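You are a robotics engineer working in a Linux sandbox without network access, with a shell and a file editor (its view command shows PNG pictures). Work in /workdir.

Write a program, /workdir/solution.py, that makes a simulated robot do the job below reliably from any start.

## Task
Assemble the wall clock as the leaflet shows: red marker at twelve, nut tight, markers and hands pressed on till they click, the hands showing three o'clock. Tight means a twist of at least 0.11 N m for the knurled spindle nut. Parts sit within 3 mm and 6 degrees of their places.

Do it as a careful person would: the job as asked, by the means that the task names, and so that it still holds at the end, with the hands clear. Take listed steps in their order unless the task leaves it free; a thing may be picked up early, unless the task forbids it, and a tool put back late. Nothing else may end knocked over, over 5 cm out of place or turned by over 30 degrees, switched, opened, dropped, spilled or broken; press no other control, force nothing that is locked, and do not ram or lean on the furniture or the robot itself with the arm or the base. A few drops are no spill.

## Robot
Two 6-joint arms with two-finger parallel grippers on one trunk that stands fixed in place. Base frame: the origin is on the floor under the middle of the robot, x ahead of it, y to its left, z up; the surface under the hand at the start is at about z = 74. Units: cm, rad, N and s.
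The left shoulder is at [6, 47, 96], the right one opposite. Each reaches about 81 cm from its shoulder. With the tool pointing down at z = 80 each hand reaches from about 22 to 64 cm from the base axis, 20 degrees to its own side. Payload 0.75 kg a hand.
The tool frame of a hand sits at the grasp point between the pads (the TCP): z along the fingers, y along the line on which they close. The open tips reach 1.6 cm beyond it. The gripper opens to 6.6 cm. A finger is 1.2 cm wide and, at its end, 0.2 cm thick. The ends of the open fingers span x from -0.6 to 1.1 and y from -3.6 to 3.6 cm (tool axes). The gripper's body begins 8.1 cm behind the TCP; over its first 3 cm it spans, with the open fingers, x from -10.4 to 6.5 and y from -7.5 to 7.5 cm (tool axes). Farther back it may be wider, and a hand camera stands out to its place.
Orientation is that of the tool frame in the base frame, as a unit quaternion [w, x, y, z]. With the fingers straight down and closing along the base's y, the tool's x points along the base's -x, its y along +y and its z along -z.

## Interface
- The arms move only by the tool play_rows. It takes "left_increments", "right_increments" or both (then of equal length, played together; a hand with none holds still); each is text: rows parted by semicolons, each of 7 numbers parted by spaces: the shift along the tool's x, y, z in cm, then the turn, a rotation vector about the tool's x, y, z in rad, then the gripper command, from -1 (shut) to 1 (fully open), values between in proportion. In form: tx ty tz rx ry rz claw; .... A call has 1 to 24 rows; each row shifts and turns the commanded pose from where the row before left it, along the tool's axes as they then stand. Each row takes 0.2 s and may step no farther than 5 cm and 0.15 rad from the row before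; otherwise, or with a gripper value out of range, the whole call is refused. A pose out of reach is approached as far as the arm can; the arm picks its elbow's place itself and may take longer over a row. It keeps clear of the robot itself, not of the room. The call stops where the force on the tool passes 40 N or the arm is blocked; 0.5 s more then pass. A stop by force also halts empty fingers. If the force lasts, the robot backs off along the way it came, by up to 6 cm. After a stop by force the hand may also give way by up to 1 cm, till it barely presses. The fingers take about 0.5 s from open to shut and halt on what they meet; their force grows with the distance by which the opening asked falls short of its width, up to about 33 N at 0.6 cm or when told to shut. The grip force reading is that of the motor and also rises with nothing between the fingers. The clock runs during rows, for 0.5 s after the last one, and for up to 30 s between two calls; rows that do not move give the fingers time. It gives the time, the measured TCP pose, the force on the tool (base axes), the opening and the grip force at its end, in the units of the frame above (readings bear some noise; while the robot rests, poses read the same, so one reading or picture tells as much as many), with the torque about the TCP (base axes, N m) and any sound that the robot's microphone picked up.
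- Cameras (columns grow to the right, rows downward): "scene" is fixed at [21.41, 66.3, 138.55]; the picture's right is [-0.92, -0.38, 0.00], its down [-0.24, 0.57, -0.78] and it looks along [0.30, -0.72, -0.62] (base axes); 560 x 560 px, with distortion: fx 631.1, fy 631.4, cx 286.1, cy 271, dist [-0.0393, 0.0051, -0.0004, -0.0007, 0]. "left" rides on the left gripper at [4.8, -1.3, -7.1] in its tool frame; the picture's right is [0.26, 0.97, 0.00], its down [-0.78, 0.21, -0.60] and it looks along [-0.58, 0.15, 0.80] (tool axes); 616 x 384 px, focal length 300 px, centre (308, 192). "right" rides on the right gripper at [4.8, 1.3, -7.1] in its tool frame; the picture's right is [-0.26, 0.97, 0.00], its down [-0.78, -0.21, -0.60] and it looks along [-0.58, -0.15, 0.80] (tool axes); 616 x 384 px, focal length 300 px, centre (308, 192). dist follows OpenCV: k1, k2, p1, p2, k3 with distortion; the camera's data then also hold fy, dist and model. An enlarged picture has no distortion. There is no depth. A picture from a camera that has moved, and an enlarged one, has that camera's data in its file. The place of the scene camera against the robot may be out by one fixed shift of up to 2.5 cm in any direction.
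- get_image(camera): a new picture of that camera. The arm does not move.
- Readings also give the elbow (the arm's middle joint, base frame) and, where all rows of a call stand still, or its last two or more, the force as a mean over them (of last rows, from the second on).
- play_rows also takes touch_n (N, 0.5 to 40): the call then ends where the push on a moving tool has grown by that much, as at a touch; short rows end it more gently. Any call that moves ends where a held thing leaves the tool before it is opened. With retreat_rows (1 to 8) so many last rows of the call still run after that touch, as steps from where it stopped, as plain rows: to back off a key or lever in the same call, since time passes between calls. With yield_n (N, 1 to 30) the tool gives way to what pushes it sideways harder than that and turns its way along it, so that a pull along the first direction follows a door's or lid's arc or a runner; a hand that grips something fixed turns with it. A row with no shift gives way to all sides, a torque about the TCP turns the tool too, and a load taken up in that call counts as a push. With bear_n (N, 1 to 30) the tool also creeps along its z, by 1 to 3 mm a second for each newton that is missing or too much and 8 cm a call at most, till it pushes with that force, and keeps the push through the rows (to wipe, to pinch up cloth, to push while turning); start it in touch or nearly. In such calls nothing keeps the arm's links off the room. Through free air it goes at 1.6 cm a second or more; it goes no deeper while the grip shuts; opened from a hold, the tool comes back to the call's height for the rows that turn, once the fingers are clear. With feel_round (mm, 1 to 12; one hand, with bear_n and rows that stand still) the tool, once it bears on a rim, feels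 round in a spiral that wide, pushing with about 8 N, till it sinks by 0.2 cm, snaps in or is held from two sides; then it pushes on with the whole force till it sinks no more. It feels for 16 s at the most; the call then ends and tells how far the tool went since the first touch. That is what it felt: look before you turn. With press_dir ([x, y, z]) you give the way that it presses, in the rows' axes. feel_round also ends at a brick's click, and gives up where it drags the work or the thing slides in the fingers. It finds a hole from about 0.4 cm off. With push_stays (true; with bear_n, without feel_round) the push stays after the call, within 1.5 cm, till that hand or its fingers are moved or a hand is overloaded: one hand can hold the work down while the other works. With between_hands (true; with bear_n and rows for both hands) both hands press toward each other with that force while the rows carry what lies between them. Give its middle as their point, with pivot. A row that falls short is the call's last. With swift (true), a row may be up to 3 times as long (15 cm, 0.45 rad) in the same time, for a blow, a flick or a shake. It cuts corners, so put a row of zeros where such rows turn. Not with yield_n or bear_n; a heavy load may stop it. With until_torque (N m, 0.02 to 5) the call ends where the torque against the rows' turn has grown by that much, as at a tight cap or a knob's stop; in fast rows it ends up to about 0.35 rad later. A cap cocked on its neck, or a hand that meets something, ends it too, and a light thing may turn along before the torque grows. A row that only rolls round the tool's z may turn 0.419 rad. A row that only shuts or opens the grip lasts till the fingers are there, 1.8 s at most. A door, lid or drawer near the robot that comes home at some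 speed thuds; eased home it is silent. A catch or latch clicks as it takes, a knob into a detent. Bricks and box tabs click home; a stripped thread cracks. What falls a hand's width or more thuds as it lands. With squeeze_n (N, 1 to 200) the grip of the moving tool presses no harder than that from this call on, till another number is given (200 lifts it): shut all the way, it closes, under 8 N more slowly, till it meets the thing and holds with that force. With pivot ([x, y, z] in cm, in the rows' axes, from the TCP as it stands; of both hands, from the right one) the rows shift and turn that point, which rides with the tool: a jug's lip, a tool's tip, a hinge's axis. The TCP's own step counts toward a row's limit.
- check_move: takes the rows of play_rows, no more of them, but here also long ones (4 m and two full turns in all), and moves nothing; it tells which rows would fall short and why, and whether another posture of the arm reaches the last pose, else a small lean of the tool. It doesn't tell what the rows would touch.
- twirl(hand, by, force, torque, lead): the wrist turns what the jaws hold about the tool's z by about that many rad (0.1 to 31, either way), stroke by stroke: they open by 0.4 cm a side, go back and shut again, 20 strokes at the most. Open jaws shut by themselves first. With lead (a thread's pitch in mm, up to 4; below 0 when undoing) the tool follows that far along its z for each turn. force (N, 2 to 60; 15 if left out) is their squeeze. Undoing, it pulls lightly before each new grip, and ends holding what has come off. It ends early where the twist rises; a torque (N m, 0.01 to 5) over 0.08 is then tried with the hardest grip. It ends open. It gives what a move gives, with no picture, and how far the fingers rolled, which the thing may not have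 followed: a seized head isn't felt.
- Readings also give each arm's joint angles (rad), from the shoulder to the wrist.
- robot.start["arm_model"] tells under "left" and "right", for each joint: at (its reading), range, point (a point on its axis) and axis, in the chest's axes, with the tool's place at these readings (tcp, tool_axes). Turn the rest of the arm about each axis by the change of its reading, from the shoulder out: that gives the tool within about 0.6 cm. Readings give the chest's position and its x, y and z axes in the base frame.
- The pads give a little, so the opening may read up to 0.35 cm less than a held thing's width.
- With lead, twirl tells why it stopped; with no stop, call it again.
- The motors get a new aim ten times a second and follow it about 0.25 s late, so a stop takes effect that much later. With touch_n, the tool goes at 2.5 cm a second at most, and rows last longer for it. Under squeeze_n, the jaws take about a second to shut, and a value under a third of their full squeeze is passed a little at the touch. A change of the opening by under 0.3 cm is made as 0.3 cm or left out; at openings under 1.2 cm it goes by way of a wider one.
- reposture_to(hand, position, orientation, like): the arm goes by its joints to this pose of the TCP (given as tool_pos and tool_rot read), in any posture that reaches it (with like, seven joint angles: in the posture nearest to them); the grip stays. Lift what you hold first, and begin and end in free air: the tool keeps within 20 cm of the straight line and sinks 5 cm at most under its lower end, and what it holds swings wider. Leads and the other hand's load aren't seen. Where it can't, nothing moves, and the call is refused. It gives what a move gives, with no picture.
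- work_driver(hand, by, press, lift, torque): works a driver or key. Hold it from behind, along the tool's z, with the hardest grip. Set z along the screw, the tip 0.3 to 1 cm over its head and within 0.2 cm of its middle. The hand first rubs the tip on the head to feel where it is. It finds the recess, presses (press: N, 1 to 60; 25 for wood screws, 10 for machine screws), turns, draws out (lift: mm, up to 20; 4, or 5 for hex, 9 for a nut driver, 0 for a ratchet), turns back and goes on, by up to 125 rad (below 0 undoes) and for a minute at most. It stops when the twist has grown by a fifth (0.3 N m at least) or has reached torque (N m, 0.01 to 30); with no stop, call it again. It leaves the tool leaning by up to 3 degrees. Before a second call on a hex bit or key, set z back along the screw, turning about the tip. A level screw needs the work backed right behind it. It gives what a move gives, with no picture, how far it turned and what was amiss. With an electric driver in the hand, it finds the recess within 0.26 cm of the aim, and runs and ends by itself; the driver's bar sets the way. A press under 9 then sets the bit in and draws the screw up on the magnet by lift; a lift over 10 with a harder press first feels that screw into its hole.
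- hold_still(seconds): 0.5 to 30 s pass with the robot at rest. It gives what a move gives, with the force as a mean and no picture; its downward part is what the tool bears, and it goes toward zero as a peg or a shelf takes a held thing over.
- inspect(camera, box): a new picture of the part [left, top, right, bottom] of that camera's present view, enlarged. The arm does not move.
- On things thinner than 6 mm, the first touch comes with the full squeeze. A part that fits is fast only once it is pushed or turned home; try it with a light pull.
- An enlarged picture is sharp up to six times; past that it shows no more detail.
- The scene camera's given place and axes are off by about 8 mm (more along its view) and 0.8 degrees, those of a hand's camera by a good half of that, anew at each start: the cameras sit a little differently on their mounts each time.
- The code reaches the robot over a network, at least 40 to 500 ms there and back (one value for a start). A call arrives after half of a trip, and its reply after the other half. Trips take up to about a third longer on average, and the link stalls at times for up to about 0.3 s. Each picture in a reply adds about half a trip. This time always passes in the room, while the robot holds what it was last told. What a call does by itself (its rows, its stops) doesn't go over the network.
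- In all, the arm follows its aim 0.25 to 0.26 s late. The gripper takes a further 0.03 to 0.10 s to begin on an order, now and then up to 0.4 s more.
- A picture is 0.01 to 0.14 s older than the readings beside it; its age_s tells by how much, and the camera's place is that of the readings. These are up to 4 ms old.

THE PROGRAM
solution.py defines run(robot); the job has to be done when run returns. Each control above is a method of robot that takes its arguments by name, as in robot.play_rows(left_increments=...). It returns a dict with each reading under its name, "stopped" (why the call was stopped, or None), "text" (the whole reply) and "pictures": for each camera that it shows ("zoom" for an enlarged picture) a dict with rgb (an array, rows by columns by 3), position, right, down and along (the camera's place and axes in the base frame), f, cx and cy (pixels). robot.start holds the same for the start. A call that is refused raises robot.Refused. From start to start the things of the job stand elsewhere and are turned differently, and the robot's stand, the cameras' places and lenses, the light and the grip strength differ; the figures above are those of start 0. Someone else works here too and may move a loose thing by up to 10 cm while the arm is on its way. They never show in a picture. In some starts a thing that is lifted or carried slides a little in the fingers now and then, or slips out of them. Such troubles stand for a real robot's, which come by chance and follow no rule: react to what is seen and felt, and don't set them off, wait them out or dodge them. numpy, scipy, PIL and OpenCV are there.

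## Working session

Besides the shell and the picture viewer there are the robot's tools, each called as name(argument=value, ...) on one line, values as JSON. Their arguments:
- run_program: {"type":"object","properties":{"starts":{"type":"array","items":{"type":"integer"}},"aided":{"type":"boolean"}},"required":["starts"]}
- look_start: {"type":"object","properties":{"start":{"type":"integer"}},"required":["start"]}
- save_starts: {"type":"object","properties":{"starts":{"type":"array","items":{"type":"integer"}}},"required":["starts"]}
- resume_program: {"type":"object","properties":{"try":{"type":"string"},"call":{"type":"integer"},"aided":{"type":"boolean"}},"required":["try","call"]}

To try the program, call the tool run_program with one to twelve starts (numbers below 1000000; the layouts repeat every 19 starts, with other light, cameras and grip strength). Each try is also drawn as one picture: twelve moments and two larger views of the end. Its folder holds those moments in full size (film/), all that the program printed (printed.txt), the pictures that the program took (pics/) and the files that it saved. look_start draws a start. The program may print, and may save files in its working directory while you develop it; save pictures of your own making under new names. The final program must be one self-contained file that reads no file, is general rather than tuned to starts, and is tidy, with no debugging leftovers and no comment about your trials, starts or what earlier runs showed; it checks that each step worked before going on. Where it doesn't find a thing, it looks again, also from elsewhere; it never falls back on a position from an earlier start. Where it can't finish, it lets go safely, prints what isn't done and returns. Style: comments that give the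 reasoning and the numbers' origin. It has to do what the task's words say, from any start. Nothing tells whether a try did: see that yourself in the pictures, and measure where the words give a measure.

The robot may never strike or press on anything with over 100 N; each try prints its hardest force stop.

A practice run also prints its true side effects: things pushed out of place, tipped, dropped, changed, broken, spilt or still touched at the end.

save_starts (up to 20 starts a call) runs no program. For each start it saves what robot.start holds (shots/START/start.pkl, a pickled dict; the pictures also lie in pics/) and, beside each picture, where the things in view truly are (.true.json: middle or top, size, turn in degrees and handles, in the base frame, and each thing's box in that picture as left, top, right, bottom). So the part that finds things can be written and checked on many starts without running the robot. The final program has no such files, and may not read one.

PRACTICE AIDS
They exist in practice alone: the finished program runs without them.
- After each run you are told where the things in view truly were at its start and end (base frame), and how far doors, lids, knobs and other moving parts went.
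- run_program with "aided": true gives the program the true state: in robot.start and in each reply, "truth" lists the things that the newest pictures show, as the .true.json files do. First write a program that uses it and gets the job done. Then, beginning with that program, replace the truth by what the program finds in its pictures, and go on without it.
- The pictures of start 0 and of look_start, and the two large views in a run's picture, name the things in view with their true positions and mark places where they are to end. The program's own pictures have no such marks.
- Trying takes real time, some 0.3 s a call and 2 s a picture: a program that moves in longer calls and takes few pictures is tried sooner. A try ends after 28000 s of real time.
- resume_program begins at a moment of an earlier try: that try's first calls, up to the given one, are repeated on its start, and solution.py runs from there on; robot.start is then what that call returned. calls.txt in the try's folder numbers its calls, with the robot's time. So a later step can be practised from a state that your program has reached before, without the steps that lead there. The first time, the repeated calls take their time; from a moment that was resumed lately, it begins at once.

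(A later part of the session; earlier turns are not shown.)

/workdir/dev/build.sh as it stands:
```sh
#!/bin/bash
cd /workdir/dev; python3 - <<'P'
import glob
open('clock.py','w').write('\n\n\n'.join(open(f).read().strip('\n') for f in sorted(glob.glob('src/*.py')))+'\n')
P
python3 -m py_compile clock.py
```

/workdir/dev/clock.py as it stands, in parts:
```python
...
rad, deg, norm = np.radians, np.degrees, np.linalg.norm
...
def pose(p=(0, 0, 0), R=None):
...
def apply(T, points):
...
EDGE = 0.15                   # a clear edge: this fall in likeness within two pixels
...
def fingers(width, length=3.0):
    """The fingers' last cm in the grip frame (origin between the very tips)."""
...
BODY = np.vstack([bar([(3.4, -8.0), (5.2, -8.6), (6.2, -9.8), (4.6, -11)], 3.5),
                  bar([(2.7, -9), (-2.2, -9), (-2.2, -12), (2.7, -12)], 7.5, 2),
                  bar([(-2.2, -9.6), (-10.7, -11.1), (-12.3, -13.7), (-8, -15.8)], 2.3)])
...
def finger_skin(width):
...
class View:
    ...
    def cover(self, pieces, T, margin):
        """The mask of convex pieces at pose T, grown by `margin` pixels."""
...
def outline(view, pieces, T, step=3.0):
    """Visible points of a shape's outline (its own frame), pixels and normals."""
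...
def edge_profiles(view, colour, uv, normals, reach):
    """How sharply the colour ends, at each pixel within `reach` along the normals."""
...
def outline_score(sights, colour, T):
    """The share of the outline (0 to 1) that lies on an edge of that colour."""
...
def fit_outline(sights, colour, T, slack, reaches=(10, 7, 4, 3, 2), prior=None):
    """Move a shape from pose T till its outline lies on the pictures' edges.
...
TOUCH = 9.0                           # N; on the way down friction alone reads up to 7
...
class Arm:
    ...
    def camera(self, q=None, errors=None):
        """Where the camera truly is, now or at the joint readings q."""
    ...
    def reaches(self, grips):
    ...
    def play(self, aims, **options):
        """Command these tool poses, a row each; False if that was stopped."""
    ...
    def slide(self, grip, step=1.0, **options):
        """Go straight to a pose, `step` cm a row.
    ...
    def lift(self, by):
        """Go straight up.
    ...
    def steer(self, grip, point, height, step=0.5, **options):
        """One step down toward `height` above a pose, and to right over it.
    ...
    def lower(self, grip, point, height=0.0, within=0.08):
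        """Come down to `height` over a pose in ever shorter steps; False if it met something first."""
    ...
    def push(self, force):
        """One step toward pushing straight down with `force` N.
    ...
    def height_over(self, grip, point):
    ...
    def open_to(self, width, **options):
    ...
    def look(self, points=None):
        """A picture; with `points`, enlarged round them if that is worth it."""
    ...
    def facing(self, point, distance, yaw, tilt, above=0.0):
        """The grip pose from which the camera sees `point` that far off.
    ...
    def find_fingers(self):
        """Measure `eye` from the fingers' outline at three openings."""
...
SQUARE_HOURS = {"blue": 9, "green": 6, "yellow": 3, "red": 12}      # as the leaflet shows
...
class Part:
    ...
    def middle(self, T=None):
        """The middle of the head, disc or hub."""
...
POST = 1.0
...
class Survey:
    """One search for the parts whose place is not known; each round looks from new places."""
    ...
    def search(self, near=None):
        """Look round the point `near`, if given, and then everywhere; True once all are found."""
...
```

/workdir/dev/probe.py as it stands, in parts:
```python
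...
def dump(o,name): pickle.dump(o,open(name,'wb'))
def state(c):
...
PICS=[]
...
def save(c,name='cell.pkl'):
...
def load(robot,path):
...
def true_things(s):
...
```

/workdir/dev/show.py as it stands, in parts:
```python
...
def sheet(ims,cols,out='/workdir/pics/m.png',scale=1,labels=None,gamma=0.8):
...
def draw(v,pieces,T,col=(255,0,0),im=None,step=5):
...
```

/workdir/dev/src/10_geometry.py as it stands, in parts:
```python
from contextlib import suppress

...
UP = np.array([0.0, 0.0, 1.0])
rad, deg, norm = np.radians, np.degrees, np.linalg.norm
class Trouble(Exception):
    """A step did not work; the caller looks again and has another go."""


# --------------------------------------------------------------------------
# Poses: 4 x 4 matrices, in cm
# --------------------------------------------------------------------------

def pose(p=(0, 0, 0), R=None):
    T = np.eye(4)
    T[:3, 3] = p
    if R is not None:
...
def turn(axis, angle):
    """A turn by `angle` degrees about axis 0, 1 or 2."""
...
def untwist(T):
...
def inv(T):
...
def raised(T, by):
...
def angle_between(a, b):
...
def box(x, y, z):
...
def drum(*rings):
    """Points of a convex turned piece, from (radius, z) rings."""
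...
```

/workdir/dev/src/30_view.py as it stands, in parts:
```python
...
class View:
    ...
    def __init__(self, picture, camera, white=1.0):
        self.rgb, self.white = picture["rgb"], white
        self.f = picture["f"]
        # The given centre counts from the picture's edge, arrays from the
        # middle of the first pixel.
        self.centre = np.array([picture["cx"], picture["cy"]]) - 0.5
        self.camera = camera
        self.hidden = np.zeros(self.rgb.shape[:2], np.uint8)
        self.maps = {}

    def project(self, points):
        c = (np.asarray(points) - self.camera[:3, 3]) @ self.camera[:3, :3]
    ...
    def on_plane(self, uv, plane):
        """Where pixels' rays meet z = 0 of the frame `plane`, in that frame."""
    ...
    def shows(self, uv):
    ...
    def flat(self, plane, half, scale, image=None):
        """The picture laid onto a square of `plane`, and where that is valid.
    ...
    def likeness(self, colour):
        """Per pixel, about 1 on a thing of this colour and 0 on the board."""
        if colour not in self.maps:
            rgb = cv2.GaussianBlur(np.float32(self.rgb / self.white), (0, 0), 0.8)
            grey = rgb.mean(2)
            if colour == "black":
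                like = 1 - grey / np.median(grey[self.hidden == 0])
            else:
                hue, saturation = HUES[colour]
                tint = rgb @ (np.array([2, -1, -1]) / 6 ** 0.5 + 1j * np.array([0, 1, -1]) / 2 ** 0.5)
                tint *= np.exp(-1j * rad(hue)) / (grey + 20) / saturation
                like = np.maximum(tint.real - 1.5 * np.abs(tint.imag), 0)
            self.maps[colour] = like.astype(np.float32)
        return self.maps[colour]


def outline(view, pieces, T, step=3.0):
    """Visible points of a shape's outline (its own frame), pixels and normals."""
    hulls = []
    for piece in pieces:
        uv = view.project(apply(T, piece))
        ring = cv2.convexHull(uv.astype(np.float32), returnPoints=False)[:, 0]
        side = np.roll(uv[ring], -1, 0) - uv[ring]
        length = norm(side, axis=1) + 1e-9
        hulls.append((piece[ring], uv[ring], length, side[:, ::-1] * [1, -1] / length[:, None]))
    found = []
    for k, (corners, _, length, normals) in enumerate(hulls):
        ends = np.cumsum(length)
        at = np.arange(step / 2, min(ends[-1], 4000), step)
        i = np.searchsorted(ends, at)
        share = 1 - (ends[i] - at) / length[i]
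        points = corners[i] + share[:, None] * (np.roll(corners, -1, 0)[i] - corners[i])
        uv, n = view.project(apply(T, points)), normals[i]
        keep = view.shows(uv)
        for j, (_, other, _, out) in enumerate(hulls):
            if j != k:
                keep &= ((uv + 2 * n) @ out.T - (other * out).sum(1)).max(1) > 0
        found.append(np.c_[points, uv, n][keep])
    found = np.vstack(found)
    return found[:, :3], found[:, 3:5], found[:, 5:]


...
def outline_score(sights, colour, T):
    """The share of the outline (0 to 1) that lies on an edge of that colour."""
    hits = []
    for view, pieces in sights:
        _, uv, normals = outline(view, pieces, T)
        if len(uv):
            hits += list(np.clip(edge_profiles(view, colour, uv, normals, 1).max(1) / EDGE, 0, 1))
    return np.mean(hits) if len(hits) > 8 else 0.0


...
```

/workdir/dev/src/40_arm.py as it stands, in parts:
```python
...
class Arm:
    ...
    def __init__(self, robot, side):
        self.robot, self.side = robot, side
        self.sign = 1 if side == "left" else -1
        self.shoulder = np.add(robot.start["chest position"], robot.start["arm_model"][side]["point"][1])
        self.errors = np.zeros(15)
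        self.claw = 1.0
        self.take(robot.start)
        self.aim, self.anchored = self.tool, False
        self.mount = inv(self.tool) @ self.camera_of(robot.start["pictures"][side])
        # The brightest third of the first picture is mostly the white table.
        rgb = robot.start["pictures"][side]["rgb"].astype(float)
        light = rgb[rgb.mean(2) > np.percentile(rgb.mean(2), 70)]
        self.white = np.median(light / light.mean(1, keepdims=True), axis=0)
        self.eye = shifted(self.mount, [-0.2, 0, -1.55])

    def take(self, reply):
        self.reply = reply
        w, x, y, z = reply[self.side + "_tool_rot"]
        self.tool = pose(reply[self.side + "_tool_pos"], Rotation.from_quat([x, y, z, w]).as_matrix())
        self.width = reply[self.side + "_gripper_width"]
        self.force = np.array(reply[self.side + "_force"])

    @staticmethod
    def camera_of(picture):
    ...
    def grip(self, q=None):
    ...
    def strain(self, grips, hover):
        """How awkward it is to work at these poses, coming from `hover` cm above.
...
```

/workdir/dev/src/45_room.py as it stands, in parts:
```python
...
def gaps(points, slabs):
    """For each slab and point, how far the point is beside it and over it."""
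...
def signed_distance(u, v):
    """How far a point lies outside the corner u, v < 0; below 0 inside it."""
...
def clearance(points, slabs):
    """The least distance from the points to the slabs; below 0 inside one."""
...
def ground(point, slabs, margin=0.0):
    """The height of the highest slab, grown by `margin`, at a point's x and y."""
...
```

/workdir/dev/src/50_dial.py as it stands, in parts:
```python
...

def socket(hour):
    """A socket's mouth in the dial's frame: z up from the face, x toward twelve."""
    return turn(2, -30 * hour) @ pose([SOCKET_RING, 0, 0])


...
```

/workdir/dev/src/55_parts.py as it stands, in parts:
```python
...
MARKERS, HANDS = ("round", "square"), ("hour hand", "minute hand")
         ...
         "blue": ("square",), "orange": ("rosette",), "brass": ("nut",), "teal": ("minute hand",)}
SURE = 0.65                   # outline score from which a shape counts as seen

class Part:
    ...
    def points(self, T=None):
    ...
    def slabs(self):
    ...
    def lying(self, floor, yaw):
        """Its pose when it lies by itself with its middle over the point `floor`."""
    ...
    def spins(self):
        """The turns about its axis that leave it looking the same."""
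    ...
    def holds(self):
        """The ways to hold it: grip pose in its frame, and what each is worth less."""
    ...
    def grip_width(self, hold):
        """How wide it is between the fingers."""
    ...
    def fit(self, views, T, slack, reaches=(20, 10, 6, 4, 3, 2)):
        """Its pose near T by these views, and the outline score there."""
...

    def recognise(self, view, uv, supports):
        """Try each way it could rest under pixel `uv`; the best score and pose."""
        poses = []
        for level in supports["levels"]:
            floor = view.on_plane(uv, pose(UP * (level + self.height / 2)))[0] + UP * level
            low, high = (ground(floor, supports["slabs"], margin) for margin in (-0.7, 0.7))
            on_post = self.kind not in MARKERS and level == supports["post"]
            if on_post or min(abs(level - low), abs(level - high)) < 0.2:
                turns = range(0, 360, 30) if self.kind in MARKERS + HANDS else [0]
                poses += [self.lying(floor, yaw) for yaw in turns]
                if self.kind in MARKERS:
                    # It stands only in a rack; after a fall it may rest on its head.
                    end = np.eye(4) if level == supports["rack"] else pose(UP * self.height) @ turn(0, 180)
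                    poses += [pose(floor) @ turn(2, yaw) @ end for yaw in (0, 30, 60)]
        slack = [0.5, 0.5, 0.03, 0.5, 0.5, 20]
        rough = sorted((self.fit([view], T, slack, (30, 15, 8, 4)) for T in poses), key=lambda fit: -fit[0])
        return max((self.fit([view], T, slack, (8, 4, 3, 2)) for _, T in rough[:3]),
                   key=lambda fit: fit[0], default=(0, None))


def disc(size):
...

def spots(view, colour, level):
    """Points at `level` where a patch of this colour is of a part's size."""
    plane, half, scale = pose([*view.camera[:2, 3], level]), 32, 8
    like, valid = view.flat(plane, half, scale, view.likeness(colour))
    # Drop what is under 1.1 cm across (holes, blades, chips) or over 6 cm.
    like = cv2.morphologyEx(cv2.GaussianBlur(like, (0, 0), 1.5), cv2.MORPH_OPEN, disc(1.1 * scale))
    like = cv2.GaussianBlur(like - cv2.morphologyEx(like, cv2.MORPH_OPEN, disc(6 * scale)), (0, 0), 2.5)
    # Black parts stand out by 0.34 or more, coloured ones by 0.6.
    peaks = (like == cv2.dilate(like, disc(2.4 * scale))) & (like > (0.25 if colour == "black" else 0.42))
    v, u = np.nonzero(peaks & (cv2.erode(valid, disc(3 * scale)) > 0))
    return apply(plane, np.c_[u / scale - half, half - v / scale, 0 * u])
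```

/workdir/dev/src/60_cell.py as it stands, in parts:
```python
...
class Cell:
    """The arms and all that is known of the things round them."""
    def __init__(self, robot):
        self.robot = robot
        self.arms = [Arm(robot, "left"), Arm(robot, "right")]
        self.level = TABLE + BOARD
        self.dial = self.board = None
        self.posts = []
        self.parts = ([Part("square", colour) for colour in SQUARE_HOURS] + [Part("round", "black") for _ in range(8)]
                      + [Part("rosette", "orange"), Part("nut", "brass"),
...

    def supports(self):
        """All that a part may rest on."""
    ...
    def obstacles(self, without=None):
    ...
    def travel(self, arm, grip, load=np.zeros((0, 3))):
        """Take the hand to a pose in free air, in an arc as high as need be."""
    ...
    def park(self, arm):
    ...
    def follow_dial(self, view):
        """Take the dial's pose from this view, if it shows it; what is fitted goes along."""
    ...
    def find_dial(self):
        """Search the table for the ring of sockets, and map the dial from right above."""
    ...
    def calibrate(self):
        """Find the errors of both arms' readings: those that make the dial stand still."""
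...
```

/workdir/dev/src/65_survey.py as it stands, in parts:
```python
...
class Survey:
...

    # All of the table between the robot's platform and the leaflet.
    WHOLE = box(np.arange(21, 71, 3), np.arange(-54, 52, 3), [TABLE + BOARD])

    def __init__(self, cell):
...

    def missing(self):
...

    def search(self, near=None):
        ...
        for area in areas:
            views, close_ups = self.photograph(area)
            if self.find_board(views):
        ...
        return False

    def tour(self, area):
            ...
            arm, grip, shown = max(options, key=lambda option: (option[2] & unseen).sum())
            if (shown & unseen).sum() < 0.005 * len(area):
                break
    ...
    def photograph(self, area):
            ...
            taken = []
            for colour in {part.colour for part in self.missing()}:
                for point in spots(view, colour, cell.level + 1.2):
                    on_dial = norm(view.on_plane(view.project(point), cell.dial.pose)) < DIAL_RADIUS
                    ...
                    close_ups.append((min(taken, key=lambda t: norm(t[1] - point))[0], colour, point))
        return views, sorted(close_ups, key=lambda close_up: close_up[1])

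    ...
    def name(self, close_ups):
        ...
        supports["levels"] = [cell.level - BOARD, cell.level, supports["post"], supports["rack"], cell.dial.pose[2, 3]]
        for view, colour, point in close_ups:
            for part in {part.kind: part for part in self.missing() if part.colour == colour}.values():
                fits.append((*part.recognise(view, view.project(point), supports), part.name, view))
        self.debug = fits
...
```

resume_program(try="runs/019_start0", call=92, aided=true)

```text
start 0: the program ran to its end; ended at 557 s after 362 calls; force stops 0; side effects: none; picture: runs/022_start0/film.png
truly, at the start (base frame, cm): terrazzo clock dial middle [49.3, -5.9, 78.0], turned -91.0 degrees; centre rosette middle [61.9, 10.0, 76.3], turned -91.0 degrees; round hour marker middle [41.8, 10.1, 75.7], turned -31.0 degrees; round hour marker middle [46.0, 31.8, 75.7], turned 119.0 degrees; yellow square hour marker middle [51.6, 23.0, 76.6], turned -91.0 degrees; round hour marker middle [50.4, 8.4, 75.7], turned 13.0 degrees; round hour marker middle [51.5, 17.8, 76.6], turned -91.0 degrees; green square hour marker middle [51.1, -24.4, 76.6], turned -91.0 degrees; round hour marker middle [41.1, -21.5, 75.7], turned -43.0 degrees; round hour marker middle [40.0, -28.5, 75.7], turned -66.0 degrees; blue square hour marker middle [37.9, 17.8, 75.8], turned -143.0 degrees; round hour marker middle [54.4, -31.9, 75.7], turned -90.0 degrees; round hour marker middle [51.0, -34.8, 76.6], turned -91.0 degrees; red square hour marker middle [42.0, -37.3, 75.8], turned -66.0 degrees; knurled spindle nut middle [62.0, 18.5, 76.4], turned -91.0 degrees; short hour hand middle [62.5, -20.3, 76.3], turned -56.0 degrees
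truly, at the end (base frame, cm): terrazzo clock dial middle [49.3, -5.9, 78.0], turned -91.0 degrees; centre rosette middle [61.9, 10.0, 76.3], turned -91.0 degrees; round hour marker middle [41.8, 10.1, 75.7], turned -31.0 degrees; round hour marker middle [46.0, 31.8, 75.7], turned 119.0 degrees; yellow square hour marker middle [51.6, 23.0, 76.6], turned -91.0 degrees; round hour marker middle [50.4, 8.4, 75.7], turned 13.0 degrees; round hour marker middle [51.5, 17.8, 76.6], turned -91.0 degrees; green square hour marker middle [51.1, -24.4, 76.6], turned -91.0 degrees; round hour marker middle [41.1, -21.5, 75.7], turned -43.0 degrees; round hour marker middle [40.0, -28.5, 75.7], turned -66.0 degrees; blue square hour marker middle [37.9, 17.8, 75.8], turned -143.0 degrees; round hour marker middle [54.4, -31.9, 75.7], turned -90.0 degrees; round hour marker middle [51.0, -34.8, 76.6], turned -91.0 degrees; red square hour marker middle [42.0, -37.3, 75.8], turned -66.0 degrees; knurled spindle nut middle [62.0, 18.5, 76.4], turned -91.0 degrees; short hour hand middle [62.5, -20.3, 76.3], turned -56.0 degrees
False 54 64 358.0722620487213 [53.48 -6.11 74.74]
blue square marker    [38.  17.8 75.6] [ 1.  0. -2.] tilt 90/90 1.00
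green square marker   [ 51.3 -24.3  76.4] [ 2.  1. -2.] tilt 1/0 1.00
yellow square marker  [51.7 23.1 76.4] [ 1.  1. -2.] tilt 0/0 0.99
red square marker     [ 42.2 -37.2  75.6] [ 2.  1. -2.] tilt 90/90 1.00
black round marker    [ 51.2 -34.7  76.4] [ 2.  1. -2.] tilt 0/0 0.99
black round marker    [46.2 31.8 75.5] [ 2. -0. -2.] tilt 90/90 0.95
black round marker    [51.7 17.9 76.4] [ 2.  1. -2.] tilt 0/0 0.95
black round marker    [ 40.2 -28.5  75.5] [ 2.  0. -2.] tilt 90/90 0.93
black round marker    [42.  10.3 75.5] [ 2.  2. -2.] tilt 90/90 0.81
black round marker    [ 41.3 -21.4  75.5] [ 2.  1. -2.] tilt 90/90 0.79
black round marker    [ 54.6 -31.8  75.5] [ 2.  1. -2.] tilt 90/90 0.65
black round marker MISSING
orange rosette MISSING
brass nut             [62.2 18.6 76.2] [ 2.  1. -2.] tilt 0/0 1.00
black hour hand       [ 62.6 -20.2  76.2] [ 1.  1. -1.] tilt 0/0 0.96
teal minute hand      [ 63.5 -32.5  75.3] [91. -6. -4.] tilt 0/90 1.00
[0.15 0.17 0.17 0.17 0.18 0.18 0.18 0.19 0.19 0.19 0.19 0.2  0.2  0.2  0.21 0.21 0.21 0.21 0.22 0.22 0.22 0.22 0.23 0.23 0.23 0.24 0.24 0.24 0.25 0.26 0.26 0.26 0.26 0.27 0.28 0.28 0.28 0.28 0.28
 0.28 0.29 0.29 0.29 0.29 0.3  0.3  0.31 0.31 0.32 0.33 0.33 0.33 0.33 0.34 0.34 0.34 0.34 0.36 0.37 0.39 0.4  0.43 0.48 0.55]
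```

```bash
cd /workdir; cat > /tmp/a.py <<'P'
import sys; sys.path.insert(0,'/workdir/dev')
from show import *
c=pickle.load(open('/workdir/runs/022_start0/cell.pkl','rb')); F=pickle.load(open('/workdir/runs/022_start0/fits.pkl','rb'))
ims=[];L=[]
for p in c.parts[8:11]+c.parts[15:]: ims.append(draw(p.views[0],p.pieces,p.pose)); L.append(p.name)
for sc,T,n,v in sorted(F,key=lambda f:-f[0]):
    if T is not None and (norm(T[:2,3]-[50.4,8.4])<2 and 'round' in n or 'ros' in n or sc>.42): ims.append(draw(v,SHAPES['round' if 'round' in n else 'rosette'],T)); L.append('%s %.2f'%(n,sc))
sheet(ims[:12],4,scale=.62,labels=L,gamma=.7)
P
python3 /tmp/a.py
```

```text
(no output)
```

View /workdir/pics/m.png

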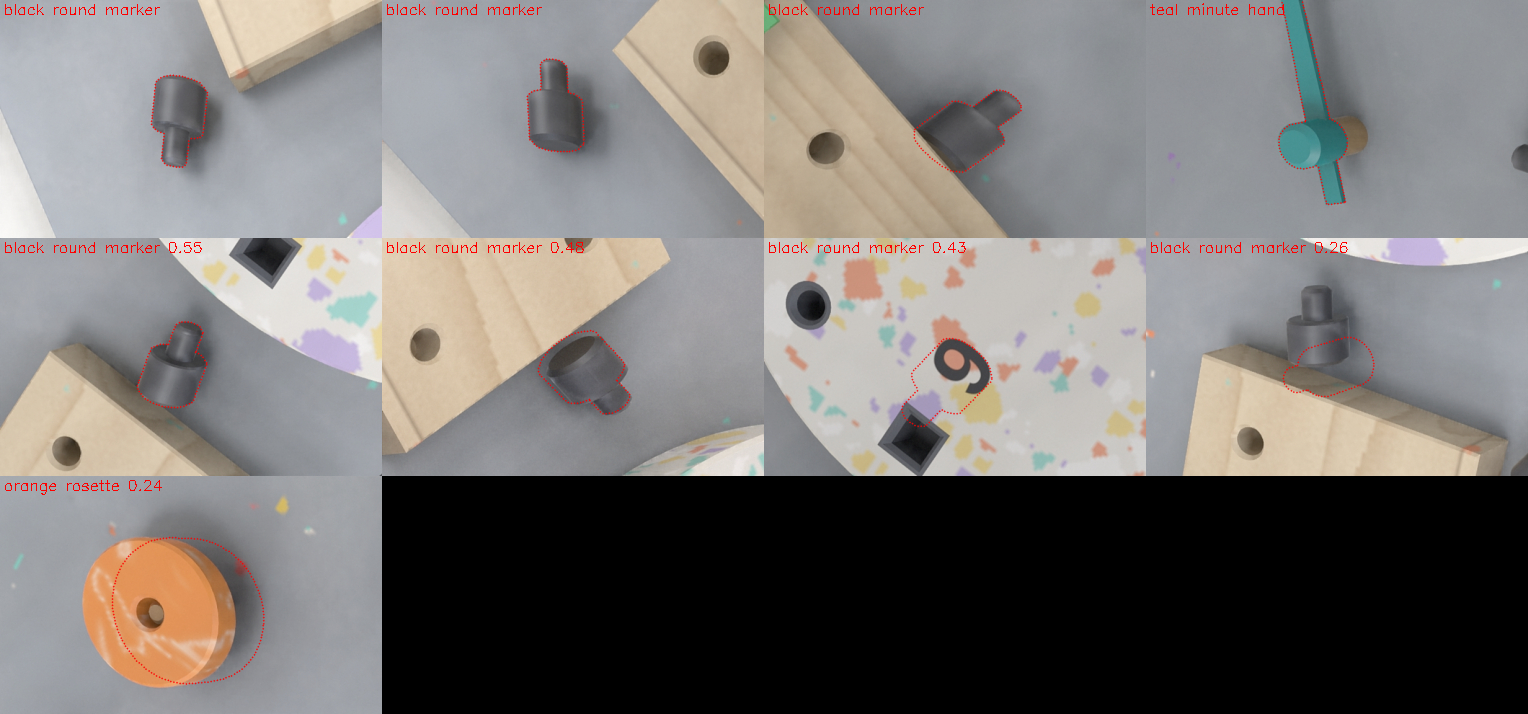

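```bash
cd /workdir; cat > /tmp/a.py <<'P'
import sys; sys.path.insert(0,'/workdir/dev')
from show import *
c=pickle.load(open('/workdir/runs/022_start0/cell.pkl','rb')); F=pickle.load(open('/workdir/runs/022_start0/fits.pkl','rb'))
good=[(p.views[0],p.pose) for p in c.parts[4:11]]; bad=[]
for sc,T,n,v in sorted(F,key=lambda f:-f[0]):
    if T is not None and 'round' in n: (good if sc>.45 else bad).append((v,T))
def sc(v,T,mode,E,blur):
    g=cv2.GaussianBlur(np.float32(v.rgb.mean(2)),(0,0),blur)
    v.maps['black']=np.float32(-np.log((g+8)/np.median(g)) if mode else 1-g/np.median(g))
    _,uv,n=outline(v,SHAPES['round'],T); e=edge_profiles(v,'black',uv,n,1)
    if mode==2: e=np.abs(e)
    if mode==3: e=np.maximum(e,-.6*e)
    return np.clip(e.max(1)/E,0,1).mean()
for mode,E,b in ((0,.15,.8),(1,.15,.8),(1,.1,.8),(2,.15,.8),(3,.15,.8),(3,.1,.8)):
    print(mode,E,np.sort([sc(v,T,mode,E,b) for v,T in good]),np.sort([sc(v,T,mode,E,b) for v,T in bad])[-8:])
P
python3 /tmp/a.py
```

```text
0 0.15 [0.48 0.56 0.65 0.79 0.81 0.93 0.94 0.95 0.99] [0.34 0.34 0.34 0.36 0.37 0.39 0.4  0.43]
1 0.15 [0.58 0.71 0.73 0.9  0.91 0.98 0.99 0.99 1.  ] [0.38 0.38 0.39 0.4  0.4  0.42 0.46 0.49]
1 0.1 [0.66 0.75 0.75 0.93 0.96 0.99 1.   1.   1.  ] [0.44 0.44 0.45 0.47 0.47 0.47 0.49 0.59]
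2 0.15 [0.59 0.77 0.88 0.94 0.97 0.98 0.99 0.99 1.  ] [0.4  0.41 0.41 0.44 0.44 0.47 0.47 0.6 ]
3 0.15 [0.59 0.75 0.84 0.92 0.94 0.98 0.99 0.99 1.  ] [0.4  0.4  0.41 0.41 0.43 0.45 0.47 0.57]
3 0.1 [0.66 0.78 0.91 0.97 0.97 0.99 1.   1.   1.  ] [0.46 0.48 0.48 0.48 0.49 0.5  0.54 0.69]
```

```bash
cd /workdir; python3 - <<'P'
import re
def sub(f,a,b):
    s=open(f).read(); assert a in s,(f,a); open(f,'w').write(s.replace(a,b))
f='/workdir/dev/src/30_view.py'
sub(f,'''                like = 1 - grey / np.median(grey[self.hidden == 0])''','''                # By ratio, so that an edge counts the same in shadow.
                like = -np.log((grey + 8) / np.median(grey[self.hidden == 0] + 8))''')
sub(f,'''        self.maps = {}

    def project''','''        self.screens = []         # slabs behind which an outline can't be seen
        self.maps = {}

    def project''')
sub(f,'''        keep = view.shows(uv)
        for j''','''        keep = view.shows(uv)
        if view.screens:
            sight = np.linspace(apply(T, points), view.camera[:3, 3], 60)[1:5].reshape(-1, 3)
            keep &= signed_distance(*gaps(sight, view.screens)).min(0).reshape(4, -1).min(0) > 0
        for j''')
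sub(f,'''    hits = []
    for view, pieces in sights:
        _, uv, normals = outline(view, pieces, T)
        if len(uv):
            hits += list(np.clip(edge_profiles(view, colour, uv, normals, 1).max(1) / EDGE, 0, 1))
    return np.mean(hits) if len(hits) > 8 else 0.0''','''    hits = []
    for view, pieces in sights:
        _, uv, normals = outline(view, pieces, T)
        if len(uv):
            hits += list(np.clip(edge_profiles(view, colour, uv, normals, 1).max(1) / EDGE, 0, 1))
    # A short stretch of outline fits many things.
    return np.sum(hits) / max(len(hits), 60)''')
f='/workdir/dev/src/55_parts.py'
sub(f,'''def spots(view, colour, level):
    """Points at `level` where a patch of this colour is of a part's size."""''','''def spots(view, colour, width, level):
    """Points at `level` where there is a patch of this colour, about `width` across."""''')
sub(f,'''    like = cv2.GaussianBlur(like - cv2.morphologyEx(like, cv2.MORPH_OPEN, disc(6 * scale)), (0, 0), 2.5)
''','''    like -= cv2.morphologyEx(like, cv2.MORPH_OPEN, disc(6 * scale))
    like = cv2.filter2D(like, -1, disc(width * scale) / disc(width * scale).sum())
''')
sub(f,"(0.25 if colour == \"black\" else 0.42)","0.35")
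sub(f,"    # Black parts stand out by 0.34 or more, coloured ones by 0.6.\n","    # The parts stand out by 0.45 or more.\n")
sub(f,"SURE = 0.65 ","SURE = 0.6  ")
sub(f,'''        rough = sorted((self.fit([view], T, slack, (30, 15, 8, 4)) for T in poses), key=lambda fit: -fit[0])
        return max((self.fit([view], T, slack, (8, 4, 3, 2)) for _, T in rough[:3]),
                   key=lambda fit: fit[0], default=(0, None))''','''        rough = sorted((self.fit([view], T, slack, (30, 15, 8, 4)) for T in poses), key=lambda fit: -fit[0])
        # One view hardly tells the height; in doubt a part is on its post.
        return max((self.fit([view], T, slack, (8, 4, 3, 2)) for _, T in rough[:5]), default=(0, None),
                   key=lambda fit: fit[0] + 0.05 * (abs(fit[1][2, 3] - supports["post"]) < 0.15))''')
f='/workdir/dev/src/65_survey.py'
sub(f,'''            for colour in {part.colour for part in self.missing()}:
                for point in spots(view, colour, cell.level + 1.2):''','''            for colour, width in {part.colour: part.width for part in self.missing()[::-1]}.items():
                for point in spots(view, colour, width, cell.level + 1.2):''')
sub(f,"0.005 * len(area)","0.012 * len(area)")
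sub(f,'''        for view, colour, point in close_ups:
''','''        for view, colour, point in close_ups:
            view.screens = supports["slabs"][2:]
''')
sub(f,"sorted(close_ups, key=lambda close_up: close_up[1])","close_ups")
sub(f,"np.arange(21, 71, 3)","np.arange(24, 71, 3)")
P
dev/build.sh; cat > /tmp/a.py <<'P'
import sys; sys.path.insert(0,'/workdir/dev')
from show import *
for s in (0,1,4,5):
    V=pickle.load(open(f'/workdir/runs/019_start{s}/views.pkl','rb')); st=pickle.load(open(f'/workdir/runs/019_start{s}/state.pkl','rb')); lv=st['level']
    TT=true_things(s); out={}
    for v in V:
      for col,w in (('black',1.6),('red',1.8),('orange',4.4),('brass',2.4),('yellow',1.8),('green',1.8),('teal',1.4),('blue',1.8)):
        plane, half, scale = pose([*v.camera[:2, 3], lv+1.2]), 32, 8
        like, valid = v.flat(plane, half, scale, v.likeness(col))
        like = cv2.morphologyEx(cv2.GaussianBlur(like, (0, 0), 1.5), cv2.MORPH_OPEN, disc(1.1 * scale))
        like -= cv2.morphologyEx(like, cv2.MORPH_OPEN, disc(6 * scale)); like = cv2.filter2D(like, -1, disc(w * scale) / disc(w * scale).sum())
        r,u=np.nonzero((like == cv2.dilate(like, disc(2.4 * scale))) & (like > 0.2)&(cv2.erode(valid, disc(3 * scale)) > 0))
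        for p,l in zip(apply(plane, np.c_[u / scale - half, half - r / scale, 0 * u]),like[r,u]):
            if not 24<p[0]<70 or norm(v.on_plane(v.project(p),st['dial'].pose))<11: continue
            key={'black':('round','hour hand'),'orange':('ros',),'brass':('nut',),'teal':('minute',)}.get(col,(col,))
            ok=any(any(k in t['name'] for k in key) and norm(v.project(np.array(t['centre']))-v.project(p))<15 for t in TT)
            out.setdefault((col=='black',ok),[]).append(l)
    for k in sorted(out): print(s,k,len(out[k]),np.sort(out[k])[:5] if k[1] else np.sort(out[k])[::-1][:14])
P
python3 /tmp/a.py
```

```text
0 (False, False) 10 [0.63 0.62 0.5  0.48 0.33 0.28 0.26 0.25 0.25 0.24]
0 (False, True) 10 [0.65 0.68 0.76 0.76 0.77]
0 (True, False) 38 [0.81 0.61 0.53 0.5  0.5  0.46 0.46 0.46 0.46 0.45 0.45 0.44 0.43 0.43]
0 (True, True) 18 [0.51 0.56 0.61 0.64 0.64]
1 (False, False) 23 [0.75 0.67 0.59 0.52 0.35 0.33 0.33 0.32 0.28 0.28 0.28 0.27 0.26 0.26]
1 (False, True) 9 [0.69 0.72 0.73 0.74 0.76]
1 (True, False) 43 [0.73 0.71 0.6  0.57 0.56 0.56 0.55 0.53 0.49 0.46 0.44 0.43 0.43 0.42]
1 (True, True) 18 [0.57 0.58 0.62 0.62 0.63]
4 (False, False) 15 [0.74 0.66 0.66 0.55 0.55 0.43 0.33 0.29 0.29 0.28 0.27 0.25 0.25 0.25]
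4 (False, True) 11 [0.68 0.68 0.69 0.78 0.79]
4 (True, False) 52 [0.73 0.69 0.66 0.59 0.59 0.51 0.5  0.5  0.5  0.49 0.49 0.48 0.46 0.45]
4 (True, True) 18 [0.53 0.54 0.6  0.6  0.62]
5 (False, False) 19 [0.83 0.65 0.44 0.34 0.31 0.31 0.29 0.27 0.27 0.25 0.25 0.25 0.24 0.24]
5 (False, True) 9 [0.7  0.71 0.73 0.78 0.81]
5 (True, False) 44 [0.73 0.6  0.53 0.52 0.51 0.5  0.5  0.49 0.46 0.45 0.44 0.42 0.41 0.4 ]
5 (True, True) 19 [0.56 0.59 0.59 0.61 0.67]
```

```bash
cd /workdir; python3 - <<'P'
def sub(f,a,b):
    s=open(f).read(); assert a in s,(f,a); open(f,'w').write(s.replace(a,b))
f='/workdir/dev/src/55_parts.py'
sub(f,"like > 0.35","like > 0.42")
sub(f,"stand out by 0.45","stand out by 0.5")
sub(f,'''    def recognise(self''','''    def see(self, view):
        """Refine its pose by one more view; False if that doesn't show it there."""
        score, T = self.fit([view], self.pose, [0.5, 0.5, 0.03, 0.5, 0.5, 15], (40, 20, 10, 6, 4, 3, 2))
        if self.views:
            # Two views tell height and tilt too, unless it has moved between them.
            views = self.views[-2:] + [view]
            _, both = self.fit(views, self.pose, [1, 1, 1, 10, 10, 15], (60, 40, 20, 10, 6, 4, 3, 2))
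            scores = [outline_score([(v, self.pieces)], self.colour, both) for v in views]
            if min(scores) > LIKELY and scores[-1] > score - 0.1:
                self.pose, self.views = both, views
                return True
        if score > LIKELY:
            self.pose, self.views = T, [view]
        return score > LIKELY

    def recognise(self''')
sub(f,'''SURE = 0.6                    # outline score from which a shape counts as seen
''','''# Outline scores from which a shape counts as seen: anywhere, and where it is expected.
SURE, LIKELY = 0.6, 0.45
''')
f='/workdir/dev/src/40_arm.py'
sub(f,'''        self.force = np.array(reply[self.side + "_force"])
''','''        self.force = np.array(reply[self.side + "_force"])
        self.sounds += re.findall("heard: (.*)", reply["text"])
''')
sub(f,'''        self.claw = 1.0
''','''        self.claw, self.sounds = 1.0, []
''')
sub('/workdir/dev/src/10_geometry.py','from contextlib','import re\nfrom contextlib')
P
cat > dev/src/70_plan.py <<'E'
# --------------------------------------------------------------------------
# Choosing arm, hold and way
# --------------------------------------------------------------------------

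HOVER = 4.0                   # the hand comes in from this high above its work
GAP = 0.42                    # between each open finger and the part


class Planner:
    """Weighs the ways to move one part. A cost of 1 is about as bad as one more regrasp."""

    def __init__(self, cell, part):
        self.cell, self.part = cell, part
        self.slabs = np.array(cell.obstacles(without=part))

    def crowding(self, grip, width):
        """The cost of how close the hand comes to things at this pose."""
        distance = gaps(grip[:3, 3], self.slabs)[0][:, 0]
        beside, over = gaps(apply(grip, finger_skin(width)), self.slabs[distance < 10])
        # The tips are meant to come close to what lies under them.
        room = signed_distance(beside, over + 0.4 * (over.min(1, keepdims=True) > 0.03)).min()
        if room > 0.08:
            room = min(room, clearance(apply(grip, BODY), self.slabs[distance < 22]) - 0.3)
        return 3 * max(0.5 - room, 0) if room > 0.08 else np.inf

    def best(self, arm, hold, poses, limit=np.inf):
        """Of these poses of the part and their like, the cheapest to hold it at, if under `limit`."""
        poses = (np.array(poses)[:, None] @ self.part.spins()).reshape(-1, 4, 4)
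        grips = poses @ hold
        # The fingers point down to within 60 degrees and close nearly level.
        upright = (grips[:, 2, 2] < -0.5) & (np.abs(grips[:, 2, 1]) < 0.24)
        poses, grips, found = poses[upright], grips[upright], (np.inf, None)
        if len(poses):
            costs = arm.strain(grips, HOVER) + 2 * np.abs(grips[:, 2, 1])
            for k in np.argsort(costs):
                if costs[k] >= limit:
                    break
                cost = costs[k] + self.crowding(grips[k], self.part.grip_width(hold) + 2 * GAP)
                if cost < limit:
                    limit, found = cost, (cost, poses[k])
        return found

    def ways(self, poses, holds):
        """(cost, arm, hold) for each way to have it in hand at one of these poses."""
        ways = [(self.best(arm, hold, poses)[0] + extra, arm, hold)
                for arm in self.cell.arms for hold, extra in holds]
        return sorted((way for way in ways if way[0] < np.inf), key=lambda way: way[0])

    def cheapest(self, ways, poses, limit=np.inf):
        """Of `ways`, the one that also serves best at one of these poses."""
        found = (np.inf, None, None)
        for cost, arm, hold in ways:
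            if cost < limit:
                cost += self.best(arm, hold, poses, limit - cost)[0]
                if cost < limit:
                    limit, found = cost, (cost, arm, hold)
        return found

    def free_places(self):
        """Poses, at random, in which the part would lie on one level and well clear of all else."""
        supports, random = self.cell.supports(), self.cell.random
        for x, y, yaw in random.uniform([23, -36, 0], [62, 36, 360], (2500, 3)):
            floor = np.array([x, y, 0])
            floor[2] = ground(floor, supports[:2])
            T = self.part.lying(floor, yaw)
            beside, over = gaps(self.part.points(T)[::3], self.slabs)
            inside, outside = beside.max(1) < -1, beside.min(1) > 1
            if (inside & (over.min(1) > -0.01) | outside & (beside.min(1) > 2 * (over.min(1) < 0))).all():
                yield T

    def stopover(self, picks, puts=None, limit=np.inf):
        """The best place to set it down on its way: cost, arm, hold and that place."""
        found = (np.inf, None, None, None)
        for count, T in enumerate(self.free_places()):
            if count > 250 and limit < np.inf:
                break
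            way = 0.005 * norm((T - self.part.pose)[:3, 3])
            cost, arm, hold = self.cheapest(picks, [T], limit - way - (puts[0][0] if puts else 0))
            cost += way
            if puts and cost < limit:
                cost += self.cheapest(puts, [T], limit - cost)[0]
            if cost < limit:
                limit, found = cost, (cost, arm, hold, T)
        return found

    def final_ways(self, goals):
        # The camera must see under a part that is to be fitted.
        return self.ways(goals, [(hold, extra) for hold, extra in self.part.holds()
                                 if self.part.kind not in MARKERS or hold[0, 2] > 0])

    def plan(self, goals):
        """Cost, arm, hold, and a place to stop over at (None if it can go straight to a goal)."""
        picks, puts = self.ways([self.part.pose], self.part.holds()), self.final_ways(goals)
        if not picks or not puts:
            return np.inf, None, None, None
        direct = self.cheapest(puts, [self.part.pose])
        if direct[0] > 1 + picks[0][0] + puts[0][0]:
            cost, arm, hold, place = self.stopover(picks, puts, direct[0] - 1)
            if cost < np.inf:
                return cost + 1, arm, hold, place
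        return (*direct, None)
E
sed -i 's/        self.posts = \[\]/        self.posts, self.random = [], np.random.default_rng(0)/' dev/src/60_cell.py
dev/build.sh; cat > /tmp/sim.py <<'P'
import sys; sys.path.insert(0,'/workdir/dev')
from probe import *
from scipy.spatial.transform import Rotation as Ro
class Rb: start=pickle.load(open('/workdir/shots/0/start.pkl','rb'))
def cell(s):
    c=Cell(Rb); TT=true_things(s); D=[t for t in TT if 'dial' in t['name']][0]
    class Di: pose=pose([*D['centre'][:2],77.5])@turn(2,D['yaw']+90)
    c.dial=Di
    ref=[t for t in TT if 'rosette' in t['name'] or 'hour hand' in t['name']][0]
    c.board=pose([*ref['centre'][:2],74.9])@(turn(2,ref['yaw']+90)@pose([-8.7,-15.9,0]) if 'ros' in ref['name'] else turn(2,ref['yaw']+55)@pose([-9.3,14.3,0]))
    for t in TT:
        n=t['name']; m=np.array(t['centre'])
        for p in c.parts:
            key={'round':'round','square':p.colour+' sq'}.get(p.kind,p.kind)
            if p.pose is None and key in n and not ('hour hand'==p.kind and 'marker' in n):
                R=turn(2,t['yaw']+90)@turn(1,t['tilt']) if p.kind in MARKERS else turn(2,t['yaw'] if p.kind!='minute hand' else t['yaw']+90)
                P=np.vstack(p.pieces); p.pose=pose(m)@R@pose(-(P.min(0)+P.max(0))/2); break
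    for p,(x,y,a) in zip(c.parts[12:],((8.7,15.9,0),(8.7,24.4,0),(8.4,-13,-55),(8.4,-24.5,-65))):
        if p.pose is None: p.pose=c.board@pose([x,y,1])@turn(2,a)
    return c
def places(c,p):
    if p.kind=='square': return [socket(SQUARE_HOURS[p.colour])]
    if p.kind=='round': return [socket(h) for h in range(12) if h%3 and not any(q.fitted and norm(q.pose[:3,3]-apply(c.dial.pose,socket(h)[:3,3]))<1 for q in c.parts)]
    return [{'rosette':np.eye(4),'nut':pose(UP*1.2),'hour hand':pose(UP*1.87)@turn(2,-90),'minute hand':pose(UP*2.88)}[p.kind]]
for s in map(int,sys.argv[1:]):
    c=cell(s); t=time.time(); out=[]
    for p in c.parts:
        if p.pose is None: out.append('?'); continue
        o=p.colour[:2]+':'
        for k in range(3):
            goals=c.dial.pose@np.array(places(c,p)); pl=Planner(c,p); cost,arm,hold,stop=pl.plan(goals)
            if arm is None: o+='FAIL(%d,%d)'%(len(pl.ways([p.pose],p.holds())),len(pl.final_ways(goals))); break
            o+=arm.side[0]+('e' if abs(hold[2,1])>.7 else '%d'%(angle_between(hold[:3,2],-UP)+.5))+'(%.1f)'%cost
            if stop is None: p.pose=pl.best(arm,hold,goals)[1]; p.fitted=True; break
            p.pose=stop
        out.append(o)
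    print(s,'%.0fs'%(time.time()-t),' '.join(out),flush=True)
P
python3 /tmp/sim.py 0 1 2 3
```

```text
0 5s bl:l54(0.7) gr:r20(0.1) ye:l46(1.8)r54(0.4) re:r90(3.1)r54(0.9) bl:l110(1.6)l46(0.3) bl:l46(0.3) bl:l70(2.3)l46(0.3) bl:l20(0.1) bl:re(2.0)r46(0.3) bl:r90(1.3)r54(0.3) bl:r90(1.4)r54(0.3) bl:r46(0.5) or:l38(0.6) br:l38(0.5) bl:r20(0.3) te:r20(0.1)
1 4s bl:l70(1.8)r54(0.6) gr:r20(0.1) ye:l50(0.3) re:r90(1.4)r50(0.3) bl:l20(0.1) bl:l90(1.3)l46(0.3) bl:l20(0.1) bl:l20(0.1) bl:FAIL(0,12) bl:r20(0.1) bl:r54(1.5) bl:r20(0.2) or:l38(0.7) br:l30(0.2) bl:r20(0.3) te:r20(0.1)
2 4s bl:l130(1.9)l46(0.3) gr:FAIL(0,12) ye:l70(1.6)r46(0.3) re:r30(1.4) bl:l90(1.4)l46(0.3) bl:l46(0.3) bl:l20(0.1) bl:l90(1.7)l46(0.4) bl:FAIL(0,11) bl:r46(0.6) bl:r90(1.4)r54(0.3) bl:r20(0.1) or:l38(0.4) br:l38(0.4) bl:r20(0.4) te:r30(0.2)
3 5s bl:l46(1.0) gr:r20(0.2) ye:FAIL(0,6) re:r30(0.2) bl:l90(1.4)l46(0.3) bl:l90(1.4)l46(0.3) bl:l40(1.3) bl:l46(1.7)r46(0.3) bl:r90(1.4)r46(0.3) bl:r46(0.3) bl:r20(0.1) bl:r20(0.1) or:l46(2.7)r10(0.0) br:l46(1.5)r20(0.1) bl:r30(0.4) te:r20(0.3)
```

```bash
cd /workdir; cat > dev/src/80_carry.py <<'E'
# --------------------------------------------------------------------------
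# Taking a part, carrying it and setting it down
# --------------------------------------------------------------------------

class Load:
    """A part and the arm that handles it. `hold` is the grip's pose in the part's frame."""

    def __init__(self, cell, arm, part, hold):
        self.cell, self.arm, self.part, self.hold = cell, arm, part, hold
        self.width = part.grip_width(hold)
        self.held = False

    def in_grip(self, point):
        """A point of the part, in the grip frame."""
        return apply(inv(self.hold), point)

    def pose(self):
        return self.arm.grip() @ inv(self.hold)

    def nearest_like(self, T, other):
        """Of the poses that look the same as T, the one turned least from `other`."""
        return max(T @ self.part.spins(), key=lambda S: np.trace(S.T[:3, :3] @ other[:3, :3]))

    def take(self):
        cell, arm, part = self.cell, self.arm, self.part
        planned = Planner(cell, part).best(arm, self.hold, [part.pose])[1]
        arm.open_to(self.width + 2 * GAP)
        cell.travel(arm, raised(planned @ self.hold, HOVER))
        view = arm.look(part.middle() + drum((max(3.0, part.width), 0)))
        view.screens = cell.supports()[2:]
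        if not part.see(view):
            raise Lost("it is no longer where it was")
        T = self.nearest_like(part.pose, planned)
        grip, spot = T @ self.hold, self.in_grip(part.middle(np.eye(4)))
        if not arm.reaches(grip) or Planner(cell, part).crowding(grip, self.width + 2 * GAP) == np.inf:
            raise Trouble("seen from close by, it can't be taken this way")
        arm.slide(raised(grip, 2.6))
        LOG('hover', arm, grip, spot)
        reached = arm.lower(grip, spot)
        LOG('down', arm, grip, spot)
        if not reached:
            raise Lost("the fingers met something on their way down")
        arm.open_to(0)
        self.held = True
        # The pads give by up to 0.35 cm.
        if not -0.4 < arm.width - self.width < 0.15:
            raise Lost(f"the fingers shut to {arm.width} cm")
        # It now sits where it lay, but midway between the fingers.
        self.hold = inv(T) @ arm.grip()
        self.hold = self.hold @ pose([0, self.in_grip(part.middle(np.eye(4)))[1], 0])
        if part.kind not in MARKERS and abs(T[2, 3] - cell.level - POST) < 0.4:
            cell.posts += [apply(inv(cell.board) @ T, piece) * [1, 1, 0] + UP * (POST + 0.5) for piece in part.pieces]
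        arm.lift(3)
        LOG('lifted', arm, grip, spot)
        part.pose, part.views = None, []
        self.check()

    def check(self):
        if self.arm.width < self.width - 0.5:
            raise Lost("it slipped out of the fingers")

    def carry(self, T, height):
        """Bring it to `height` over the pose T."""
        self.cell.travel(self.arm, raised(T @ self.hold, height), self.in_grip(np.vstack(self.part.pieces)))
        self.check()

    def measure(self):
        """See how it sits: it turns about the closing line and slides under quite small loads."""
        arm, part = self.arm, self.part
        view = arm.look(part.middle(self.pose()) + self.pose()[:3, :3].T[0] * 0 + apply(
            pose(R=arm.grip()[:3, :3]), box(*[[-r, r] for r in [max(1.4, 0.6 * part.width)] * 3])))
        view.camera = arm.eye
        view.hidden = view.cover(fingers(arm.width), np.eye(4), 3)
        spot = self.in_grip(UP * self.hold[2, 3] + UP * 0.2)
        for pivots in ([0], [-20, 20], [-80, -60, -40, 40, 60, 80]):
            sights = [(view, part.pieces)]
            fits = [fit_outline(sights, part.colour, pose(spot) @ turn(1, pivot) @ pose(-spot) @ inv(self.hold),
                                [0.2, 0.03, 0.2, 1, 10, 1 if part.kind == "square" else 4], (30, 20, 10, 6, 4, 3, 2))
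                    for pivot in pivots]
            score, T = max(((outline_score(sights, part.colour, T), T) for T in fits), key=lambda fit: fit[0])
            if score > 0.7:
                break
        LOGHAND(view, part, inv(self.hold), T, score)
        if score > LIKELY:
            self.hold = inv(T)
        return score > LIKELY

    def release(self):
        self.arm.open_to(self.width + 2 * GAP)
        self.held = False
        self.arm.lift(HOVER - 1)

    def set_down(self, T):
        """Lay it at the pose T, or one that looks the same."""
        arm, part = self.arm, self.part
        T = Planner(self.cell, part).best(arm, self.hold, [T])[1] if True else T
        if T is None:
            raise Trouble("it can't be set down there as it is held")
        self.carry(T, HOVER)
        self.measure()
        arm.slide(raised(T @ self.hold, 2))
        arm.lower(T @ self.hold, self.in_grip(part.middle(np.eye(4))), 0.03, 0.3)
        LOG('laid', arm, T @ self.hold, self.in_grip(part.middle(np.eye(4))))
        part.pose = raised(T, 0)
        part.pose[:2, 3] += (part.middle(self.pose()) - part.middle(T))[:2]
        self.release()

    def press(self, forces=(14, 18, 22, 25, 28, 31, 33, 33)):
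        """Push it home with a rising force; True once it is heard to click."""
        arm = self.arm
        relaxed, arm.sounds = arm.aim, []
        for force in forces:
            went_on = arm.push(force)
            LOG(f'push {force}', arm, arm.grip(), None)
            if arm.sounds or not went_on:
                break
        if arm.anchored:
            arm.play([relaxed])
        return bool(arm.sounds)
E
cat > dev/src/85_job.py <<'E'
# --------------------------------------------------------------------------
# The job
# --------------------------------------------------------------------------

class Job:
    def __init__(self, cell):
        self.cell = cell

    def places(self, part):
        """Where the part may go, in the dial's frame."""
        if part.kind == "square":
            return [socket(SQUARE_HOURS[part.colour])]
        if part.kind == "round":
            taken = [apply(inv(self.cell.dial.pose), other.pose[:3, 3]) for other in self.cell.parts if other.fitted]
            return [socket(hour) for hour in range(12)
                    if hour % 3 and all(norm(socket(hour)[:3, 3] - p) > 2 for p in taken)]
        return [SEATS[part.kind]]

    def fetch(self, part):
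        """Get the part in hand so that it can be fitted, setting it down on the way if need be."""
        cell = self.cell
        for _ in range(4):
            cost, arm, hold, stopover = Planner(cell, part).plan(cell.dial.pose @ self.places(part))
            if arm is None:
                raise Trouble("there is no room to take it")
            print(part.name, arm.side, round(cost, 1), round(angle_between(hold[:3, 2], -UP)), stopover is not None and stopover[:3, 3])
            self.load = Load(cell, arm, part, hold)
            self.load.take()
            if stopover is None:
                return self.load
            self.load.set_down(stopover)
        raise Trouble("it could not be brought within reach")

    def hover(self, load, height):
        """Hold the part over its place; that place, in the dial's frame."""
        cell, arm, part = self.cell, load.arm, load.part
        for _ in range(3):
            T = Planner(cell, part).best(arm, load.hold, cell.dial.pose @ self.places(part))[1]
            if T is None:
                raise Trouble("it can't be fitted as it is held")
            place, grip = inv(cell.dial.pose) @ T, T @ load.hold
            load.carry(T, height)
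            before = cell.dial.pose
            seen = cell.follow_dial(arm.look())
            print('  dial', seen, (cell.dial.pose - before)[:3, 3] * 10, deg(untwist(cell.dial.pose @ inv(before))[3:]), cell.dial.debug[0])
            if not load.measure():
                raise Trouble("it is not seen in the fingers")
            change = untwist(inv(grip) @ cell.dial.pose @ place @ load.hold)
            if norm(change[:3]) < 0.7 and norm(change[3:]) < rad(5):
                return place
        raise Trouble("it keeps shifting")

    def fit_marker(self, part):
        load = self.fetch(part)
        arm, place = load.arm, self.hover(load, 5)
        T, tip = self.cell.dial.pose @ place, -UP
        arm.slide(raised(T @ load.hold, 2.5))
        arm.lower(T @ load.hold, load.in_grip(tip), 1.6, 0.3)
        load.measure()
        grip, tip = T @ load.hold, load.in_grip(tip)
        # The peg is 1 cm long, and the socket's chamfer takes it from 0.2 cm off.
        arm.lower(grip, tip, 1.2, 0.06)
        LOG('over', arm, grip, tip)
        for height in (0.95, 0.75, 0.55):
            arm.steer(grip, tip, height)
            LOG('in', arm, grip, tip)
            if arm.force[2] > TOUCH and arm.height_over(grip, tip) > 0.7:
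                arm.lift(2)
                raise Trouble("its peg missed the socket")
        clicked = load.press()
        LOG('eased', arm, grip, tip)
        load.release()
        part.pose, part.fitted = T, clicked
E
cat >> dev/src/10_geometry.py <<'E'
E
python3 - <<'P'
def sub(f,a,b):
    s=open(f).read(); assert a in s,(f,a); open(f,'w').write(s.replace(a,b))
sub('/workdir/dev/src/10_geometry.py','''another go."""
''','''another go."""


class Lost(Trouble):
    """A part is not where it was thought to be."""


def LOG(*a): pass
def LOGHAND(*a): pass
''')
sub('/workdir/dev/src/50_dial.py','''def socket(hour):''','''# Where the parts on the spindle sit when fitted, in the dial's frame.
SEATS = {"rosette": np.eye(4), "nut": pose(UP * 1.2),
         "hour hand": pose(UP * 1.87) @ turn(2, -90), "minute hand": pose(UP * 2.88)}


def socket(hour):''')
open('/workdir/dev/probe.py','a').write('''
def _log(tag,a,G,pt):
    r=a.reply; e=(a.grip()[2,3]*10).round(1) if pt is None else ((apply(a.grip(),pt)-apply(G,pt))*10).round(1)
    print('  ',tag,e,'F',a.force.round().astype(int),'w',a.width,*a.sounds,(r['stopped'] or '')[:70])
def _hand(v,part,T0,T,score):
    v.maps={}; PICS.append((v,part.kind,T0,T)); print('   inhand',((T-T0)[:3,3]*10).round(1),deg(untwist(T@inv(T0))[3:]).round(1),'%.2f'%score)
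clock.LOG=_log; clock.LOGHAND=_hand
def startup(robot):
    c=Cell(robot)
    for a in c.arms: c.park(a)
    for a in c.arms:
        c.travel(a,a.facing([28,a.sign*38,74],24,0,-20,0)); a.find_fingers(); del a.debug
    c.find_dial(); c.calibrate(); return c
''')
P
dev/build.sh
cat > solution.py <<'E'
import sys,os; sys.path.insert(0,'/workdir/dev')
from probe import *
def run(robot):
    t=time.time(); c=startup(robot); t1=time.time()
    S=Survey(c); ok=S.search(); print(ok,len(S.eyes),len(S.debug),'%.0f %.0f'%(t1-t,time.time()-t1),c.misfit.std().round(2),np.sort([f[0] for f in S.debug if .45<f[0]<.8]))
    save(c)
    for f in S.debug: f[3].maps={}
    dump(S.debug,'fits.pkl')
E
```

```text
(no output)
```

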